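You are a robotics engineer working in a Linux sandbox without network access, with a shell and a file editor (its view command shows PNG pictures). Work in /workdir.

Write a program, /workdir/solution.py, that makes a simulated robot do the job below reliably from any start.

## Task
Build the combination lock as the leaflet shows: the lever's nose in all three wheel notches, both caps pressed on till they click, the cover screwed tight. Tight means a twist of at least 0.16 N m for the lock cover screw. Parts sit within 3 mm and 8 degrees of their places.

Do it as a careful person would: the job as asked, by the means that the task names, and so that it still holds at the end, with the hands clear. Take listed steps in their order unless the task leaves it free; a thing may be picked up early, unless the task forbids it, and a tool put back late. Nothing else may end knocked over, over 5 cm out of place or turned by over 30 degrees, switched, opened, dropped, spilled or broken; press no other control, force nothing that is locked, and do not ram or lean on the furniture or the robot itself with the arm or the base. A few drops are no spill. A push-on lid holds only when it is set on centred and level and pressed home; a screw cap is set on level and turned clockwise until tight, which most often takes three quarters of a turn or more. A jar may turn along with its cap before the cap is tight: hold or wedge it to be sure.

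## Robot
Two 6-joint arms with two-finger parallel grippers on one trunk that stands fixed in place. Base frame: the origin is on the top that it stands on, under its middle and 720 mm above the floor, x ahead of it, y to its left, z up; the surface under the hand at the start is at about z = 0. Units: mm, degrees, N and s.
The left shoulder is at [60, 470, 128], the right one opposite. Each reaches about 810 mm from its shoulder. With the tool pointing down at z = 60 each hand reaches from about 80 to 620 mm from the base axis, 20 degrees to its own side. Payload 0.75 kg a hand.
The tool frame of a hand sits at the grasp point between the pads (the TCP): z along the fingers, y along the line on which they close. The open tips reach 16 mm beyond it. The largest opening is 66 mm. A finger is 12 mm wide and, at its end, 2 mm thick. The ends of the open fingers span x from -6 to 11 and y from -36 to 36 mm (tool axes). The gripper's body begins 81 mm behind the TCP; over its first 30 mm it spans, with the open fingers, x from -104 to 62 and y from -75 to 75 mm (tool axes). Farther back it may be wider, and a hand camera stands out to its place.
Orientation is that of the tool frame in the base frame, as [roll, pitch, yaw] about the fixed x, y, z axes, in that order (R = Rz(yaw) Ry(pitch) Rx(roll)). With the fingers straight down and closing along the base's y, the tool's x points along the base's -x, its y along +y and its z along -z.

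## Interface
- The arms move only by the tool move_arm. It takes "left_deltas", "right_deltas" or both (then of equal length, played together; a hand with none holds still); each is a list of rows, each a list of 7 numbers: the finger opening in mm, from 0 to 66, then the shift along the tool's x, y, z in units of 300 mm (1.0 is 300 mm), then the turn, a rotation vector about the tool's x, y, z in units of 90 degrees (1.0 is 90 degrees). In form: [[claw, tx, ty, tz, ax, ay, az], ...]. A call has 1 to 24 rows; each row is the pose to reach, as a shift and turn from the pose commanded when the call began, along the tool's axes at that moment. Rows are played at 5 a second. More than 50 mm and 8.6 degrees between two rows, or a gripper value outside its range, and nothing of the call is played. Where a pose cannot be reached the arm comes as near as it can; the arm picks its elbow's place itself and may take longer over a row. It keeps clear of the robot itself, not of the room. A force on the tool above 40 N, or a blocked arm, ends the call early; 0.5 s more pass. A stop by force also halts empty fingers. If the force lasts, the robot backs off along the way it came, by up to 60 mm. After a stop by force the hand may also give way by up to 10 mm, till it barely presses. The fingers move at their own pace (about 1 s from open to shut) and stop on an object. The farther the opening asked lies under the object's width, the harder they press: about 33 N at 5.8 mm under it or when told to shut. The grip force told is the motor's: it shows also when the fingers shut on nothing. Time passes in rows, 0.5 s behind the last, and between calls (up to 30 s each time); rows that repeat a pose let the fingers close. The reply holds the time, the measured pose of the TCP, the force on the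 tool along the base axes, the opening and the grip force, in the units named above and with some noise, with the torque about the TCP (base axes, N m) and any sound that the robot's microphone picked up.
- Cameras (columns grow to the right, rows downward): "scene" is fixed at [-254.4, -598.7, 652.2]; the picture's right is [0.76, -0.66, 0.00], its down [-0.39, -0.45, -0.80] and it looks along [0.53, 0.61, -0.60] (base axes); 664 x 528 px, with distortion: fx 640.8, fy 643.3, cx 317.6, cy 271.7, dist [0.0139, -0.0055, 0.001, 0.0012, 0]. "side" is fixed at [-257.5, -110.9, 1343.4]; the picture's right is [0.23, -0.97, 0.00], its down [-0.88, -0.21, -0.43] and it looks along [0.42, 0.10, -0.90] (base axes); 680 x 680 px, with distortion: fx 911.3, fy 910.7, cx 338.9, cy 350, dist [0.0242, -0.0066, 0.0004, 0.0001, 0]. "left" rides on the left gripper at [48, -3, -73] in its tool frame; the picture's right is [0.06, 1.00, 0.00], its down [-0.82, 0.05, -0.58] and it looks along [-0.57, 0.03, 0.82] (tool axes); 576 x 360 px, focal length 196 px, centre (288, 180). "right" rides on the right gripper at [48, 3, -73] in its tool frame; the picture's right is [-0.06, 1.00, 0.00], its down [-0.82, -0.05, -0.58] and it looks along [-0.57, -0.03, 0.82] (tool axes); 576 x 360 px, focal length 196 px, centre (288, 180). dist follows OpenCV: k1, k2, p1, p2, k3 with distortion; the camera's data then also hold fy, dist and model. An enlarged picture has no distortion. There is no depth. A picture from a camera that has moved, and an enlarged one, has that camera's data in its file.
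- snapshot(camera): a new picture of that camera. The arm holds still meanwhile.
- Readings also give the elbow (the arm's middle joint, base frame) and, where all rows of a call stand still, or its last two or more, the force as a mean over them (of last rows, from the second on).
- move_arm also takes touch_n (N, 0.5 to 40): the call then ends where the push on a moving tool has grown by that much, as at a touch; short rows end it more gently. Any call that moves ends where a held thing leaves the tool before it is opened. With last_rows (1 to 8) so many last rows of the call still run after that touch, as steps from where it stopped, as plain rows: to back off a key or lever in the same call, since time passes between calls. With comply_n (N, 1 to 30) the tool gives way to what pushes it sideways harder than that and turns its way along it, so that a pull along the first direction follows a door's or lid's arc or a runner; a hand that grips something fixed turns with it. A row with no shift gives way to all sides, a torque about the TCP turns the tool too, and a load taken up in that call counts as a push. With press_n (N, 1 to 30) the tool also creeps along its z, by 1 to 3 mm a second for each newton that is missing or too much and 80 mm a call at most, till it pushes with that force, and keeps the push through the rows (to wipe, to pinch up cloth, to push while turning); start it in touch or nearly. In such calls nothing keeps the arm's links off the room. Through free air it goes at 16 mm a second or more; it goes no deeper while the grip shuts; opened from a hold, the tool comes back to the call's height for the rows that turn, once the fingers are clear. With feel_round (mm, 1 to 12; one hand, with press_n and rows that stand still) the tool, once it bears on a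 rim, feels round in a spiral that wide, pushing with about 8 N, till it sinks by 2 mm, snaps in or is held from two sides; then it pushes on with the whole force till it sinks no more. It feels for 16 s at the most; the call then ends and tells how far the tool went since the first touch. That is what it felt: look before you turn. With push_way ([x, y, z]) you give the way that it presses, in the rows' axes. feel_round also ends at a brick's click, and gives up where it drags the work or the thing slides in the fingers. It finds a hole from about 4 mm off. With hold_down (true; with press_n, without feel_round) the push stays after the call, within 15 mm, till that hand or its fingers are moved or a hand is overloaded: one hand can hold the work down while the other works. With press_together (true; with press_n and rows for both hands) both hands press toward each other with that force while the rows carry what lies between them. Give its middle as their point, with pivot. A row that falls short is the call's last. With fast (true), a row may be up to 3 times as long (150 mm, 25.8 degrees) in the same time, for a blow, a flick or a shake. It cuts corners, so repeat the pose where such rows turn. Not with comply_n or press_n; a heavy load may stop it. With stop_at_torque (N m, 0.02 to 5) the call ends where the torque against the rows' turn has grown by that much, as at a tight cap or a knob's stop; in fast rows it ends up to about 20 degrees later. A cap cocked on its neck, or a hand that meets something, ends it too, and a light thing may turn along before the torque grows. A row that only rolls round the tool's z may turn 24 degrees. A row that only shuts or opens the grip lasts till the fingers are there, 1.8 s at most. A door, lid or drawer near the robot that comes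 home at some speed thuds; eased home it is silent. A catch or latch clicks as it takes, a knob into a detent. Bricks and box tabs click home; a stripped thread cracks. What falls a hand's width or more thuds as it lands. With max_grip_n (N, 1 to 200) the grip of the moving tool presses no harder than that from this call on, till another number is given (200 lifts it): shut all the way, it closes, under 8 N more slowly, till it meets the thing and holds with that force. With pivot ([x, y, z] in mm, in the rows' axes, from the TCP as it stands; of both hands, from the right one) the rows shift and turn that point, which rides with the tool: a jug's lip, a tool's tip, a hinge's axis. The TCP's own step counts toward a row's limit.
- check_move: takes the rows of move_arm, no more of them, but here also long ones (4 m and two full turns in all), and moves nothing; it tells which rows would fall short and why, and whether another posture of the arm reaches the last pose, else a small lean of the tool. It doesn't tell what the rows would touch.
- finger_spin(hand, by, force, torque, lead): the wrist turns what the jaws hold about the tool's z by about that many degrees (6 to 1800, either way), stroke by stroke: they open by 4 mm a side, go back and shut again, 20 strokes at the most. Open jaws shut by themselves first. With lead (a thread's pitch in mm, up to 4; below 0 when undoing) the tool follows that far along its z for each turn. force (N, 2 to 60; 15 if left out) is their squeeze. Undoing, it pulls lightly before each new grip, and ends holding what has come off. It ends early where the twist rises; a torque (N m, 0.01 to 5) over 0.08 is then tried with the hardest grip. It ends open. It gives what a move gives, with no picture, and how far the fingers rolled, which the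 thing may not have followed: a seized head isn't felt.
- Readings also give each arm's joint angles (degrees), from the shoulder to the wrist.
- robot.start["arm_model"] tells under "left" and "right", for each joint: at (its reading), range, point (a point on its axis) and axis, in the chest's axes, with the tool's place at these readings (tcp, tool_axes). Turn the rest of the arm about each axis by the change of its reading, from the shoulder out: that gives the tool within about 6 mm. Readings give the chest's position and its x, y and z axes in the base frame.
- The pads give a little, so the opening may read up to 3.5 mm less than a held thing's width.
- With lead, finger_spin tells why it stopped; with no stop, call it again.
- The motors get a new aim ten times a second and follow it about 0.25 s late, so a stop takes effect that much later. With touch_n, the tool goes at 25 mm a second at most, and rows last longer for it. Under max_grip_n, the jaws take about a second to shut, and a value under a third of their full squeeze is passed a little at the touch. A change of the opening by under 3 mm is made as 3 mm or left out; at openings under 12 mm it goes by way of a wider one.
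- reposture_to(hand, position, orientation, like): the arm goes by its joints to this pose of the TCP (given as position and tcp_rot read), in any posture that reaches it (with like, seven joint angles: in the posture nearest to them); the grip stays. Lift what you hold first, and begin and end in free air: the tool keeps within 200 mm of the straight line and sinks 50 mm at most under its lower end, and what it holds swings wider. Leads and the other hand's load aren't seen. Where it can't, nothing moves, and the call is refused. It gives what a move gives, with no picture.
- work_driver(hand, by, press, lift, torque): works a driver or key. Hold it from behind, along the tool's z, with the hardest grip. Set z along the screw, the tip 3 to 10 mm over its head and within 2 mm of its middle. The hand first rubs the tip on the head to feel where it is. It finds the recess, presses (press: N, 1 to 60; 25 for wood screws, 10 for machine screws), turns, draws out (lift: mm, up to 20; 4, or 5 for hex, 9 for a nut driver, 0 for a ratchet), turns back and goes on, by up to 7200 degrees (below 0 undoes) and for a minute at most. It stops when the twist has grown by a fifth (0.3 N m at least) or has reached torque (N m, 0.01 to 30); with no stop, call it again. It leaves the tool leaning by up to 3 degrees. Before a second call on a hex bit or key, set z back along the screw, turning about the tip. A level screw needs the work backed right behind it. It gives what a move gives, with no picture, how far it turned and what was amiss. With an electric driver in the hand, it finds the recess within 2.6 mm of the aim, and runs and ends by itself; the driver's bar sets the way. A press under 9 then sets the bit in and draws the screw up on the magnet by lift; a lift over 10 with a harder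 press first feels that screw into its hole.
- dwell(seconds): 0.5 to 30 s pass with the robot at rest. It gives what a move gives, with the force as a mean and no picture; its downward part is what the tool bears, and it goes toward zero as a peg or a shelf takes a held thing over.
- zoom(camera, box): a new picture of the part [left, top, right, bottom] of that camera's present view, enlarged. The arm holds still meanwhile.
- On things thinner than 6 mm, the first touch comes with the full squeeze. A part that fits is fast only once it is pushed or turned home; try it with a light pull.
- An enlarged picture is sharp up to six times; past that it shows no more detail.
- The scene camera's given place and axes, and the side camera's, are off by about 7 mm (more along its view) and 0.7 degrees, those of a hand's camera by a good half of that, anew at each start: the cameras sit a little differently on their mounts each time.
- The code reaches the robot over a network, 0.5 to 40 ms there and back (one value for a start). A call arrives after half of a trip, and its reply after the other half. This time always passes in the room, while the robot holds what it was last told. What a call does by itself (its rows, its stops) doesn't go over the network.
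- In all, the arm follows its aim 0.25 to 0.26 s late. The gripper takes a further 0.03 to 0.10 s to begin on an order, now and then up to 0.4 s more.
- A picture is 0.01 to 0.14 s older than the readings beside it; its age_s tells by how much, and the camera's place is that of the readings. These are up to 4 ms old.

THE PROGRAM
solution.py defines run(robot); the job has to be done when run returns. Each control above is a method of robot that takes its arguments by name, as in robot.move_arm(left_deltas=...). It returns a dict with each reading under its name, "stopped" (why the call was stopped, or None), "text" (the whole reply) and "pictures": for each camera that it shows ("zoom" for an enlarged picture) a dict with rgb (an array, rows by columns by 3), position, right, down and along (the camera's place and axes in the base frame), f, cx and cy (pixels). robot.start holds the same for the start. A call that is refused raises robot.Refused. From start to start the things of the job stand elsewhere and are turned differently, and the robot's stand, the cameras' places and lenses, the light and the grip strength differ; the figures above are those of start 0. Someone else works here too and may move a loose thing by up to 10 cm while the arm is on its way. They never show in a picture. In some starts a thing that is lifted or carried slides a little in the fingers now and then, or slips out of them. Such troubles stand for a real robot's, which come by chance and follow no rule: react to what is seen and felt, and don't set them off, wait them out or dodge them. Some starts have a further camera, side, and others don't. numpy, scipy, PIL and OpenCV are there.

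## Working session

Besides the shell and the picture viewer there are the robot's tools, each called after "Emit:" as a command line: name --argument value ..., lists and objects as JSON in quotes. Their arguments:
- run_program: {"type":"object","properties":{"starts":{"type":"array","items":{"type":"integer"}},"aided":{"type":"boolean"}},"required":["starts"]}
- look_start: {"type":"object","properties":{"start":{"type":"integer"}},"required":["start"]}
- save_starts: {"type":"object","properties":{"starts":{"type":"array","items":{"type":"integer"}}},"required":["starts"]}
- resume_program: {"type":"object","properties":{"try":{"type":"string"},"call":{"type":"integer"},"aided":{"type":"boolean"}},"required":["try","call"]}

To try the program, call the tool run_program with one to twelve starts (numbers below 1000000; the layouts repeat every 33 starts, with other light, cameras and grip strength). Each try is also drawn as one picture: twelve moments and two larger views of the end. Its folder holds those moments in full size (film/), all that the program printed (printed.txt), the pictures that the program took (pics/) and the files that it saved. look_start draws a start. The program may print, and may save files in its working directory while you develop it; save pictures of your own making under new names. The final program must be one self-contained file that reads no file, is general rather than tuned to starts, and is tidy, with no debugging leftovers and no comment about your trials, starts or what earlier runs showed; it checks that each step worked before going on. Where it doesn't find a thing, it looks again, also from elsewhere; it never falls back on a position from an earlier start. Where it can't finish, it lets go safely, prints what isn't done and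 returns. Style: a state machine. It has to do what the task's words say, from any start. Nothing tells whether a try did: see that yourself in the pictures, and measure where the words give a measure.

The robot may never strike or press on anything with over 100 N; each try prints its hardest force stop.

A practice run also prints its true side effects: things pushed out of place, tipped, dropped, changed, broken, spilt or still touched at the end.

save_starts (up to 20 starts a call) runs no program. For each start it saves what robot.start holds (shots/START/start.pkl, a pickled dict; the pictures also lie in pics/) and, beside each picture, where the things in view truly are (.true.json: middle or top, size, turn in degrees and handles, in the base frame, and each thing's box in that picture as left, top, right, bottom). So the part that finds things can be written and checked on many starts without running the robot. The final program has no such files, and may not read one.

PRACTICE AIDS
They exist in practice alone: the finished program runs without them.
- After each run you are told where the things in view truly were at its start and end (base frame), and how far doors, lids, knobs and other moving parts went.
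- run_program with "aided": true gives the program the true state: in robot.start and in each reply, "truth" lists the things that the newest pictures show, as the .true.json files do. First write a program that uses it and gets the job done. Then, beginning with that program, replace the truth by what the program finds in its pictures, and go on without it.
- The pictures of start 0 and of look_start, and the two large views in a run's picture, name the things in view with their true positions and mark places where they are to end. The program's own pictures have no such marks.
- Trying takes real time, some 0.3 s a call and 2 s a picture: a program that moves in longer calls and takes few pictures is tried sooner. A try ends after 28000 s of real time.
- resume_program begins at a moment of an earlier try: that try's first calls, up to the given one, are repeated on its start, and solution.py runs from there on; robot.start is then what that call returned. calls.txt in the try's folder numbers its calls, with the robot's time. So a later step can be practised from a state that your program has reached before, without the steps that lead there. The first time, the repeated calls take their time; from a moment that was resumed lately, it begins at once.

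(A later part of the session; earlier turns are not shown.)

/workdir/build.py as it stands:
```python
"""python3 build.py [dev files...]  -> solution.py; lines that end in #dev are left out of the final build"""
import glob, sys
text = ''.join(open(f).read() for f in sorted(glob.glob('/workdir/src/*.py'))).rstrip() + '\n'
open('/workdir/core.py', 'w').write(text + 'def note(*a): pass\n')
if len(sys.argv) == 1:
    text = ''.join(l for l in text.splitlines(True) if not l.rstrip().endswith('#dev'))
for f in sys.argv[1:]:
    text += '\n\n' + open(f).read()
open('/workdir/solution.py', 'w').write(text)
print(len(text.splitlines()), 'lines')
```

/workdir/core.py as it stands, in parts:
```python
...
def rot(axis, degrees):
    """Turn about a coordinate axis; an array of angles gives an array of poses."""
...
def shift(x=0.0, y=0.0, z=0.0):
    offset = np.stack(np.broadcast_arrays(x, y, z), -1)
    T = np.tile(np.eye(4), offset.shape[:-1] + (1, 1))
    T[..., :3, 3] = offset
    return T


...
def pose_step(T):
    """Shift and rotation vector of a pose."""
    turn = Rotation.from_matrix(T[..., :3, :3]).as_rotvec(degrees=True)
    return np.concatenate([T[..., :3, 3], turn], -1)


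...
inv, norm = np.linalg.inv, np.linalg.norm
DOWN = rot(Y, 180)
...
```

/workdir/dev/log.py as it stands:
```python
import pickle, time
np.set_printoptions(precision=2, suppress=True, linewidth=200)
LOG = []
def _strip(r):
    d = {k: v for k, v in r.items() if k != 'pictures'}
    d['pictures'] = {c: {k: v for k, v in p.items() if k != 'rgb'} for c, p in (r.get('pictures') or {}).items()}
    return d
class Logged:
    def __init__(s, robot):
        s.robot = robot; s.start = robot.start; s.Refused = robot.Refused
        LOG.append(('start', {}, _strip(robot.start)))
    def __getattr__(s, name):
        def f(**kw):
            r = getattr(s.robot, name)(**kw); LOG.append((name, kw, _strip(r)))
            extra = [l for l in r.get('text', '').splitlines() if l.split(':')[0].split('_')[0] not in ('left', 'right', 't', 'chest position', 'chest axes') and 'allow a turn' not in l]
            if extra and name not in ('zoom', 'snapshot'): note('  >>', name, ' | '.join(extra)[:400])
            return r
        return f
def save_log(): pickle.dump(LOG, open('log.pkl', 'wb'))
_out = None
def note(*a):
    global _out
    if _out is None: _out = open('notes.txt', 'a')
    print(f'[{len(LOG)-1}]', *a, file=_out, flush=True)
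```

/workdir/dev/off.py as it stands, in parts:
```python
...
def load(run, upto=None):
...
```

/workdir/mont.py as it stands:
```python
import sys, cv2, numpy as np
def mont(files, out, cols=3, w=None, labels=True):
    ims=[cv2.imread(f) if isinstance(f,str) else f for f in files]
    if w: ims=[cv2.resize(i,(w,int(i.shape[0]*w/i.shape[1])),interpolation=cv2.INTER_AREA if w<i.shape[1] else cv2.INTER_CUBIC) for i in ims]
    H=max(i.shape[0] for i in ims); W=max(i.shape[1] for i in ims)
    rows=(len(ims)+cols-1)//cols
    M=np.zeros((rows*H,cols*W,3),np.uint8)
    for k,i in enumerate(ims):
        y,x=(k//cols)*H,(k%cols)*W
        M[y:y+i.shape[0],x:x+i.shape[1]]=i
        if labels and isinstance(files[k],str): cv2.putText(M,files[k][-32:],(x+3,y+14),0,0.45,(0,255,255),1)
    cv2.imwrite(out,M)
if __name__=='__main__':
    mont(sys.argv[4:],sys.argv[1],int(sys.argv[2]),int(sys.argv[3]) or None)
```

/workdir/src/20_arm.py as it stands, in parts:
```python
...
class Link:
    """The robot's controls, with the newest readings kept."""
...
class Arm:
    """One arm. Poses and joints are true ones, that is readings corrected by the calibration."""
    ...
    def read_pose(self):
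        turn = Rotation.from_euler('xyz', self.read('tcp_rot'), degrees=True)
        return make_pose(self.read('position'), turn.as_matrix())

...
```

```bash
cd /workdir && grep -E "HELD|SEATED|grip|>>|felt" runs/012_start0/notes.txt | head -40;  tail -32 runs/012_start0/notes.txt; python3 mont.py pics/m1.png 4 480 $(ls runs/012_start0/ov*.jpg | tail -8)
```

```text
[8]   grip 53.0 32.4 miss [-0.25 -0.   -0.07]
[13]   HELD [ 0.15  0.03  5.61 -0.08  0.47 -0.02] [0.62, 0.63, 0.65]
[23] SEATED brass wheel [ 0.16  0.05 -0.01 -0.03 -0.23  2.04] 0.78
[30]   grip 23.3 33.0 miss [-0.17 -0.   -0.75]
[36]   HELD [0.3  0.24 0.93 0.09 0.58 0.19] [0.65, 0.63, 0.6]
[45] SEATED spacer 1 [-0.5  -0.21  0.68  0.25 -0.36 -0.01] 0.73
[50]   grip 53.0 32.3 miss [-0.97 -0.   -1.32]
[55]   HELD [ 0.59  0.01  0.47 -0.18 -0.02  0.41] [0.73, 0.7, 0.64]
[65] SEATED steel wheel [-0.02  0.05  0.1  -0.21 -0.33  0.15] 0.77
[71]   grip 23.3 32.6 miss [ 0.48  0.   -0.09]
[76]   HELD [0.41 0.12 0.45 0.01 0.6  0.21] [0.65, 0.64, 0.6]
[86] SEATED spacer 2 [-0.16  0.09  1.42  0.32 -0.45 -0.01] 0.77
[92]   grip 53.0 33.5 miss [-0.86 -0.   -0.49]
[97]   HELD [ 0.09  0.13 -0.07 -0.1   0.01 -0.69] [0.66, 0.66, 0.42]
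[107] SEATED copper wheel [ 0.19 -0.03  0.36 -0.04 -0.06 -0.78] 0.7
[112]   grip 23.3 33.2 miss [-0.16 -0.   -0.11]
[118]   HELD [ 0.83  0.06  0.13 -0.07 -0.11  0.08] [0.65, 0.63, 0.55]
[129] SEATED spacer 3 [-0.49 -0.29  1.5   0.46 -0.25 -0.02] 0.79
[135]   grip 32.9 33.0 miss [-0.34 -0.   -0.86]
[140]   HELD [ 0.12  0.09  0.65 -0.11 -0.19  0.05] [0.64, 0.63, 0.34]
[150] SEATED drive disc [-0.08  0.12  0.48  0.21 -0.14 -0.01] 0.68
[155]   grip 19.9 33.3 miss [ 0.61 -0.   -0.15]
[160]   HELD [ 0.04 -0.01  0.46 -0.05  0.34  0.04] [0.54, 0.53, 0.37]
[164]   >> move_arm heard: snap
[175] SEATED post cap [-0.03 -0.2   2.26 -0.04  0.26 -0.01] 0.57
[180]   >> move_arm right hand out of reach, approached as far as the arm can: row 5 (row 5: the arm would meet the robot's body; short by 6.0 mm and 1.0 degrees)
[181]   >> move_arm right hand out of reach, approached as far as the arm can: row 14 (row 14: the arm would meet the robot's body; short by 7.0 mm and 0.0 degrees)
[182]   >> move_arm right hand out of reach, approached as far as the arm can: row 13 (row 13: the arm would meet the robot's body; short by 3.0 mm and 0.0 degrees)
[183]   grip 0.0 26.0 miss [-9.55  0.   39.45]
[158]   land [0.42 0.71 1.3 ] [-0.04 -0.07 -0.15 -0.11  0.33  0.13]
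[160]   fit 51 BASE [ 0.27  0.    0.01 -0.03  0.12  0.15] score 0.59 n 402
[160]   fit 52 POST_CAP [ 0.02  0.27  0.27  0.01  0.35 -0.  ] score 0.54 n 133
[160]   fit 53 POST_CAP [-0.17  0.34 -2.25 -0.    0.29 -0.  ] score 0.53 n 132
[160]   fit 54 POST_CAP [ 0.44  0.09  0.43  0.15 -1.04  0.02] score 0.37 n 135
[160]   HELD [ 0.04 -0.01  0.46 -0.05  0.34  0.04] [0.54, 0.53, 0.37]
[160] STATE 160 insert post cap
[161]   land [0.45 0.01 0.55] [-0.09 -0.11  0.07  0.1  -0.14  0.08]
[162]   press 5 [0.16 0.12 7.45] [0.1, -1.9, 8.2] 19.9
[163]   press 2 [0.08 0.42 2.95] [0.5, -0.5, 6.7] 19.9
[164]   >> move_arm heard: snap
[164]   press -1 [-0.41  0.52  1.84] [1.0, -3.3, 11.1] 19.9
[165]   press -4 [-0.4   0.43  1.84] [1.7, -1.5, 12.6] 19.9
[166]   press -8 [-0.39  0.53  1.83] [-1.4, 1.2, 17.8] 19.9
[167]   press -12 [-0.38  0.54  1.71] [-1.6, 3.9, 23.3] 19.9
[168]   press -16 [-0.27  0.35  1.11] [-3.1, 6.1, 24.1] 19.9
[169]   press -20 [ 0.06  0.06 -0.21] [-2.9, 7.5, 26.2] 19.9
[170] STATE 170 release post cap
[175]   fit 55 BASE [-0.44  0.28  0.06  0.03 -0.01 -0.15] score 0.59 n 488
[175]   fit 56 POST_CAP [-0.19 -0.01  2.26  0.26  0.04 -0.01] score 0.57 n 171
[175] SEATED post cap [-0.03 -0.2   2.26 -0.04  0.26 -0.01] 0.57
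[175] STATE 175 choose post cap
[175] PLAN bolt right 7.1 final tilts [10, 10] [ 38. -25. 158.  14.  45.  95.] [ 62.  27.  87.   6.  57. 149.] pt [23.08  0.   27.44]
[178]   land [-1.51  0.4  -1.74] [ 0.29  0.33  0.2   0.19 -0.21  0.12]
[179]   fit 57 BOLT [-0.65 -0.3   0.59  0.18  0.2  -0.04] score 0.73 n 232
[180]   >> move_arm right hand out of reach, approached as far as the arm can: row 5 (row 5: the arm would meet the robot's body; short by 6.0 mm and 1.0 degrees)
[180]   land [ 1.59  0.36 39.41] [-0.1  -7.28 -4.95 -2.35 11.89  3.57]
[181]   >> move_arm right hand out of reach, approached as far as the arm can: row 14 (row 14: the arm would meet the robot's body; short by 7.0 mm and 0.0 degrees)
[181]   land [-4.14 -1.67 39.54] [ 0.03 -8.02 -4.52 -1.97 13.06  3.93]
[182]   >> move_arm right hand out of reach, approached as far as the arm can: row 13 (row 13: the arm would meet the robot's body; short by 3.0 mm and 0.0 degrees)
[182]   land [-9.35 -1.78 41.57] [ 0.31 -8.45 -4.64 -1.35 14.62  3.69]
[183]   grip 0.0 26.0 miss [-9.55  0.   39.45]
```

View /workdir/pics/m1.png

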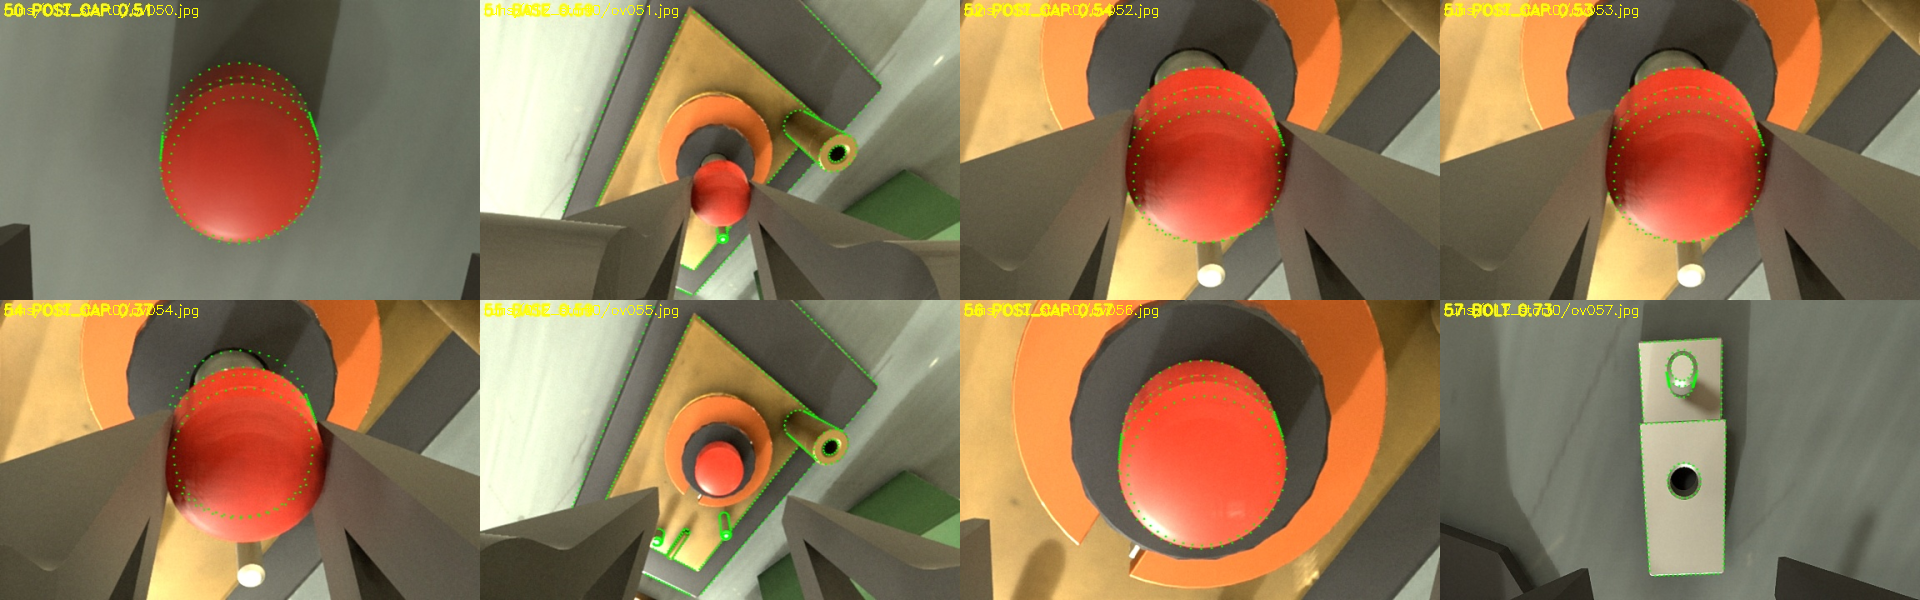

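```bash
cd /workdir
cat > dev/e9.py <<'E'
def run(robot):
    link = Link(robot); out = []
    for side in ('right', 'left'):
        a = Arm(link, side); T0 = a.read_pose()
        def probe(tag, Ts):
            steps = pose_step(inv(T0) @ Ts)
            try: r = robot.check_move(**{side + '_deltas': [[66., *map(float, s / ([300] * 3 + [90] * 3))] for s in steps]}); out.append((side, tag, Ts, r['text']))
            except robot.Refused as e: out.append((side, tag, Ts, 'REFUSED ' + str(e)))
        for head in ((20, 70) if side == 'right' else (-45,)):
            for z in (15, 70, 150):
                for yaw in range(-150, 151, 50):
                    r = np.arange(330, 95, -10.)
                    probe(('shoulder', head, z, yaw), shift(a.shoulder[0] + r * np.cos(np.radians(head)), a.shoulder[1] + r * np.sin(np.radians(head)), z) @ rot(Z, head + yaw) @ DOWN)
        for way in ((0, -45, -90) if side == 'right' else (45,)):
            for z in (15, 150):
                for yaw in range(-135, 181, 45):
                    r = np.arange(200, 8, -8.)
                    probe(('mast', way, z, yaw), shift(r * np.cos(np.radians(way)), r * np.sin(np.radians(way)), z) @ rot(Z, way + yaw) @ DOWN)
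    pickle.dump(out, open('probe.pkl', 'wb'))
E
python3 build.py dev/log.py dev/e9.py
```

```text
1184 lines
```

Emit:
run_program --starts '[0]'

```text
start 0: the program ran to its end; ended at 4 s after 127 calls; force stops 0; side effects: none; picture: runs/013_start0/film.png
truly, at the start (base frame, mm): brass lock wheel middle [409.0, 357.0, 21.0], turned -58.0 degrees; wheel spacer middle [490.0, 366.0, 20.0], turned -93.0 degrees; steel lock wheel middle [320.0, 271.0, 21.0], turned -153.0 degrees; wheel spacer middle [487.0, 308.0, 20.0], turned -93.0 degrees; copper lock wheel middle [324.0, 361.0, 21.0], turned -23.0 degrees; wheel spacer middle [484.0, 250.0, 20.0], turned -93.0 degrees; drive disc middle [405.0, 267.0, 21.0], turned -93.0 degrees; lock bolt middle [150.0, -320.0, 18.0], turned -67.0 degrees; lock lever middle [143.0, 115.0, 12.0], turned -61.0 degrees; relock spring middle [377.0, -324.0, 8.0], turned -1.0 degrees; relock plunger middle [394.0, -52.0, 11.0], turned 170.0 degrees; lock cover middle [437.0, 51.0, 39.0], turned 79.0 degrees; post cap middle [161.0, 56.0, 6.0], turned 44.0 degrees; lever cap middle [167.0, -217.0, 6.0], turned -114.0 degrees; lock cover screw middle [192.0, -88.0, 4.0], turned 26.0 degrees; lock cover screw middle [98.0, -219.0, 4.0], turned -57.0 degrees
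truly, at the end (base frame, mm): brass lock wheel middle [409.0, 357.0, 21.0], turned -58.0 degrees; wheel spacer middle [490.0, 366.0, 20.0], turned -93.0 degrees; steel lock wheel middle [320.0, 271.0, 21.0], turned -153.0 degrees; wheel spacer middle [487.0, 308.0, 20.0], turned -93.0 degrees; copper lock wheel middle [324.0, 361.0, 21.0], turned -23.0 degrees; wheel spacer middle [484.0, 250.0, 20.0], turned -93.0 degrees; drive disc middle [405.0, 267.0, 21.0], turned -93.0 degrees; lock bolt middle [150.0, -320.0, 18.0], turned -67.0 degrees; lock lever middle [143.0, 115.0, 12.0], turned -61.0 degrees; relock spring middle [377.0, -324.0, 8.0], turned -1.0 degrees; relock plunger middle [394.0, -52.0, 11.0], turned 170.0 degrees; lock cover middle [437.0, 51.0, 39.0], turned 79.0 degrees; post cap middle [161.0, 56.0, 6.0], turned 44.0 degrees; lever cap middle [167.0, -217.0, 6.0], turned -114.0 degrees; lock cover screw middle [192.0, -88.0, 4.0], turned 26.0 degrees; lock cover screw middle [98.0, -219.0, 4.0], turned -57.0 degrees
```

```bash
cd /workdir && python3 - <<'E'
import pickle,re,numpy as np
P=pickle.load(open('runs/013_start0/probe.pkl','rb'))
print(P[0][3][:700]); print(P[70][3][:500]); print([p[3][:200] for p in P if p[3].startswith('REF')][:2])
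cur=None
for side,tag,Ts,t in P:
    rows=[int(x) for x in re.findall(r'row (\d+)',t)]
    r=(330-10*(min(rows)-1) if tag[0]=='shoulder' else 200-8*(min(rows)-1)) if rows else 0
    if (side,tag[:3])!=cur: cur=(side,tag[:3]); print('\n',cur,end=' ')
    print(f'{tag[3]}:{r}{"" if "body" in t else "*"}',end=' ')
E
```

```text
right hand would fall short: row 19, 20, 21, 22, 23, 24 (row 19: the arm would meet the robot's body; short by 11.0 mm and 0.0 degrees; no clear posture reaches the last pose from here)
right hand would fall short: row 22, 23, 24 (row 22: the arm would meet the robot's body; short by 5.0 mm and 0.0 degrees; no clear posture reaches the last pose from here; it does with the tool turned by [0.0, 15.0, 0.0] degrees about the base axes)
[]

 ('right', ('shoulder', 20, 15)) -150:150 -100:170 -50:160 0:130 50:170 100:170 150:140 
 ('right', ('shoulder', 20, 70)) -150:140 -100:150 -50:140 0:120 50:150 100:150 150:130 
 ('right', ('shoulder', 20, 150)) -150:0* -100:0* -50:0* 0:0* 50:0* 100:0* 150:0* 
 ('right', ('shoulder', 70, 15)) -150:140 -100:160 -50:160 0:140 50:160 100:160 150:330* 
 ('right', ('shoulder', 70, 70)) -150:130 -100:140 -50:140 0:110 50:140 100:140 150:330* 
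 ('right', ('shoulder', 70, 150)) -150:0* -100:0* -50:0* 0:0* 50:0* 100:0* 150:330* 
 ('right', ('mast', 0, 15)) -135:200* -90:96 -45:88 0:72 45:88 90:96 135:88 180:112 
 ('right', ('mast', 0, 150)) -135:200* -90:88* -45:24 0:24 45:24 90:40 135:24 180:72 
 ('right', ('mast', -45, 15)) -135:88 -90:200* -45:112* 0:80 45:88 90:96 135:96 180:120 
 ('right', ('mast', -45, 150)) -135:56 -90:200* -45:120* 0:0* 45:32 90:48 135:48 180:72 
 ('right', ('mast', -90, 15)) -135:88 -90:104 -45:200* 0:200* 45:88 90:104 135:96 180:128 
 ('right', ('mast', -90, 150)) -135:104 -90:64 -45:200* 0:200* 45:56 90:72 135:80 180:40 
 ('left', ('shoulder', -45, 15)) -150:330* -100:170 -50:160 0:130 50:170 100:170 150:140 
 ('left', ('shoulder', -45, 70)) -150:330* -100:150 -50:140 0:110 50:150 100:150 150:130 
 ('left', ('shoulder', -45, 150)) -150:330* -100:0* -50:0* 0:0* 50:0* 100:0* 150:0* 
 ('left', ('mast', 45, 15)) -135:96 -90:104 -45:88 0:80 45:112* 90:200* 135:88 180:120 
 ('left', ('mast', 45, 150)) -135:48 -90:48 -45:32 0:0* 45:112* 90:200* 135:56 180:72 
```

```bash
cd /workdir && python3 - <<'E'
import json,glob,numpy as np
for s in range(23):
    P={}
    for f in glob.glob(f'shots/{s}/pics/*.true.json'):
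        for t in json.load(open(f))['things']: P[(t['name'],tuple(t['centre']))]=t
    d=sorted((round(min(np.hypot(c[0]-60,c[1]-470),np.hypot(c[0]-60,c[1]+470))),n[:11],c[:2]) for n,c in P)
    m=sorted((round(np.hypot(c[0],c[1])),n[:11]) for n,c in P)
    print(s,len(P),d[:2],d[-1],m[0])
E
```

```text
0 16 [(175, 'lock bolt', (150.0, -320.0)), (254, 'lock cover ', (98.0, -219.0))] (564, 'lock cover', (437.0, 51.0)) (170, 'post cap')
1 16 [(197, 'copper lock', (190.0, 322.0)), (223, 'lock bolt', (129.0, -258.0))] (554, 'lock cover', (426.0, 54.0)) (130, 'lock cover ')
2 16 [(215, 'copper lock', (261.0, 393.0)), (248, 'steel lock ', (244.0, 304.0))] (556, 'lock cover ', (405.0, -34.0)) (120, 'lock bolt')
3 16 [(254, 'copper lock', (287.0, 355.0)), (296, 'lock lever', (268.0, -260.0))] (593, 'relock plun', (502.0, -74.0)) (104, 'lock cover ')
4 16 [(211, 'lock lever', (166.0, -287.0)), (243, 'lever cap', (215.0, -283.0))] (584, 'post cap', (483.0, -68.0)) (197, 'lock cover ')
5 16 [(208, 'copper lock', (185.0, 304.0)), (253, 'brass lock ', (267.0, 325.0))] (601, 'relock spri', (478.0, -38.0)) (134, 'relock plun')
6 16 [(228, 'copper lock', (275.0, 393.0)), (253, 'steel lock ', (253.0, 306.0))] (633, 'lock cover ', (496.0, 11.0)) (122, 'lever cap')
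7 16 [(161, 'copper lock', (217.0, 435.0)), (210, 'steel lock ', (229.0, 346.0))] (505, 'post cap', (341.0, -50.0)) (96, 'lock bolt')
8 16 [(183, 'post cap', (157.0, -315.0)), (208, 'copper lock', (218.0, 335.0))] (515, 'lock cover', (387.0, 72.0)) (101, 'lever cap')
9 16 [(205, 'lock cover ', (219.0, -340.0)), (239, 'lock lever', (203.0, -279.0))] (555, 'lock cover ', (491.0, -121.0)) (179, 'relock plun')
10 16 [(209, 'lock cover ', (234.0, -355.0)), (230, 'lock lever', (102.0, -244.0))] (595, 'lever cap', (485.0, -54.0)) (169, 'post cap')
11 16 [(168, 'copper lock', (132.0, 318.0)), (210, 'brass lock ', (216.0, 330.0))] (584, 'lever cap', (432.0, -20.0)) (217, 'lock cover ')
12 16 [(182, 'copper lock', (234.0, 416.0)), (226, 'steel lock ', (234.0, 326.0))] (637, 'lock cover ', (503.0, 12.0)) (132, 'lock bolt')
13 16 [(199, 'copper lock', (159.0, 297.0)), (218, 'brass lock ', (233.0, 338.0))] (547, 'lock cover', (455.0, 92.0)) (108, 'lock lever')
14 16 [(177, 'copper lock', (146.0, 315.0)), (205, 'brass lock ', (224.0, 347.0))] (603, 'lock cover ', (462.0, -20.0)) (77, 'lock cover ')
15 16 [(251, 'copper lock', (266.0, 327.0)), (316, 'steel lock ', (274.0, 237.0))] (579, 'lock lever', (476.0, -67.0)) (104, 'lock cover ')
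16 16 [(155, 'copper lock', (203.0, 531.0)), (183, 'steel lock ', (242.0, 450.0))] (556, 'lever cap', (383.0, 18.0)) (151, 'lock cover ')
17 16 [(198, 'copper lock', (183.0, 315.0)), (241, 'brass lock ', (264.0, 342.0))] (599, 'relock spri', (478.0, -41.0)) (132, 'lever cap')
18 16 [(194, 'lock lever', (169.0, -310.0)), (232, 'relock plun', (122.0, -246.0))] (590, 'post cap', (467.0, -43.0)) (162, 'lock bolt')
19 16 [(199, 'copper lock', (205.0, 334.0)), (252, 'lock bolt', (56.0, -218.0))] (570, 'relock spri', (484.0, -89.0)) (92, 'lever cap')
20 16 [(169, 'copper lock', (207.0, 387.0)), (191, 'steel lock ', (163.0, 309.0))] (557, 'lock cover ', (375.0, 11.0)) (164, 'lock lever')
21 16 [(236, 'steel lock ', (248.0, 328.0)), (238, 'copper lock', (290.0, 408.0))] (544, 'lock cover', (440.0, 81.0)) (141, 'lock bolt')
22 16 [(166, 'copper lock', (180.0, 356.0)), (190, 'post cap', (107.0, -286.0))] (581, 'lever cap', (419.0, 13.0)) (124, 'relock plun')
```

```bash
cd /workdir && ls -la . src dev && wc -l src/*.py
```

```text
.:
total 184
drwxr-xr-x  9 agent agent  4096 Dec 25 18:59 .
drwxr-xr-x 22 root  root   4096 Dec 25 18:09 ..
-rw-r--r--  1 agent agent   544 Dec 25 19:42 build.py
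-rw-r--r--  1 agent agent 54417 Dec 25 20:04 core.py
-rw-r--r--  1 agent agent  1520 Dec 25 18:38 ctl.py
drwxr-xr-x  2 agent agent  4096 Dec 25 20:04 dev
drwxr-xr-x  2 agent agent  4096 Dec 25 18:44 exp
-rw-r--r--  1 agent agent  2529 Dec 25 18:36 kfit.py
-rw-r--r--  1 agent agent   776 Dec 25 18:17 mont.py
-rw-r--r--  1 agent agent  1120 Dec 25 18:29 ortho.py
drwxr-xr-x  2 agent agent  4096 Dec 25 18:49 pics
drwxr-xr-x 28 agent agent  4096 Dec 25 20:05 runs
-rw-r--r--  1 agent agent  5096 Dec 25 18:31 sfm.py
drwxr-xr-x 25 agent agent  4096 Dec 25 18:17 shots
-rw-r--r--  1 agent agent 56749 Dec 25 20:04 solution.py
drwxr-xr-x  2 agent agent  4096 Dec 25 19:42 src
drwxr-xr-x  3 agent agent  4096 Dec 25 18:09 start0

dev:
total 72
drwxr-xr-x 2 agent agent  4096 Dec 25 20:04 .
drwxr-xr-x 9 agent agent  4096 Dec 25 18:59 ..
-rw-r--r-- 1 agent agent  3626 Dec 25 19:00 e5.py
-rw-r--r-- 1 agent agent  1498 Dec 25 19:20 e6.py
-rw-r--r-- 1 agent agent   301 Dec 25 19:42 e7.py
-rw-r--r-- 1 agent agent  1109 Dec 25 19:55 e8.py
-rw-r--r-- 1 agent agent  1222 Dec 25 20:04 e9.py
-rw-r--r-- 1 agent agent  1620 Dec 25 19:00 fake.py
-rw-r--r-- 1 agent agent  3552 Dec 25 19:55 h.py
-rw-r--r-- 1 agent agent  3564 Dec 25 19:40 known.pkl
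-rw-r--r-- 1 agent agent 10547 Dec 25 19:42 known.py
-rw-r--r-- 1 agent agent  1125 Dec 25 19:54 log.py
-rw-r--r-- 1 agent agent   126 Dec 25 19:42 mk.py
-rw-r--r-- 1 agent agent  6344 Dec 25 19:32 off.py
-rw-r--r-- 1 agent agent  1860 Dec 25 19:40 prep.py

src:
total 80
drwxr-xr-x 2 agent agent  4096 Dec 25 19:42 .
drwxr-xr-x 9 agent agent  4096 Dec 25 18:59 ..
-rw-r--r-- 1 agent agent   769 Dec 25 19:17 00_head.py
-rw-r--r-- 1 agent agent  1918 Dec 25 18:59 10_geometry.py
-rw-r--r-- 1 agent agent  8959 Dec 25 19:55 20_arm.py
-rw-r--r-- 1 agent agent  9664 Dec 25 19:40 30_camera.py
-rw-r--r-- 1 agent agent 10714 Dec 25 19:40 40_shape.py
-rw-r--r-- 1 agent agent  6375 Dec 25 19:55 50_parts.py
-rw-r--r-- 1 agent agent  8373 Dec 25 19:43 60_space.py
-rw-r--r-- 1 agent agent  7626 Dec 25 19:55 80_job.py
   25 src/00_head.py
   67 src/10_geometry.py
  189 src/20_arm.py
  173 src/30_camera.py
  222 src/40_shape.py
  134 src/50_parts.py
  169 src/60_space.py
  158 src/80_job.py
 1137 total
```

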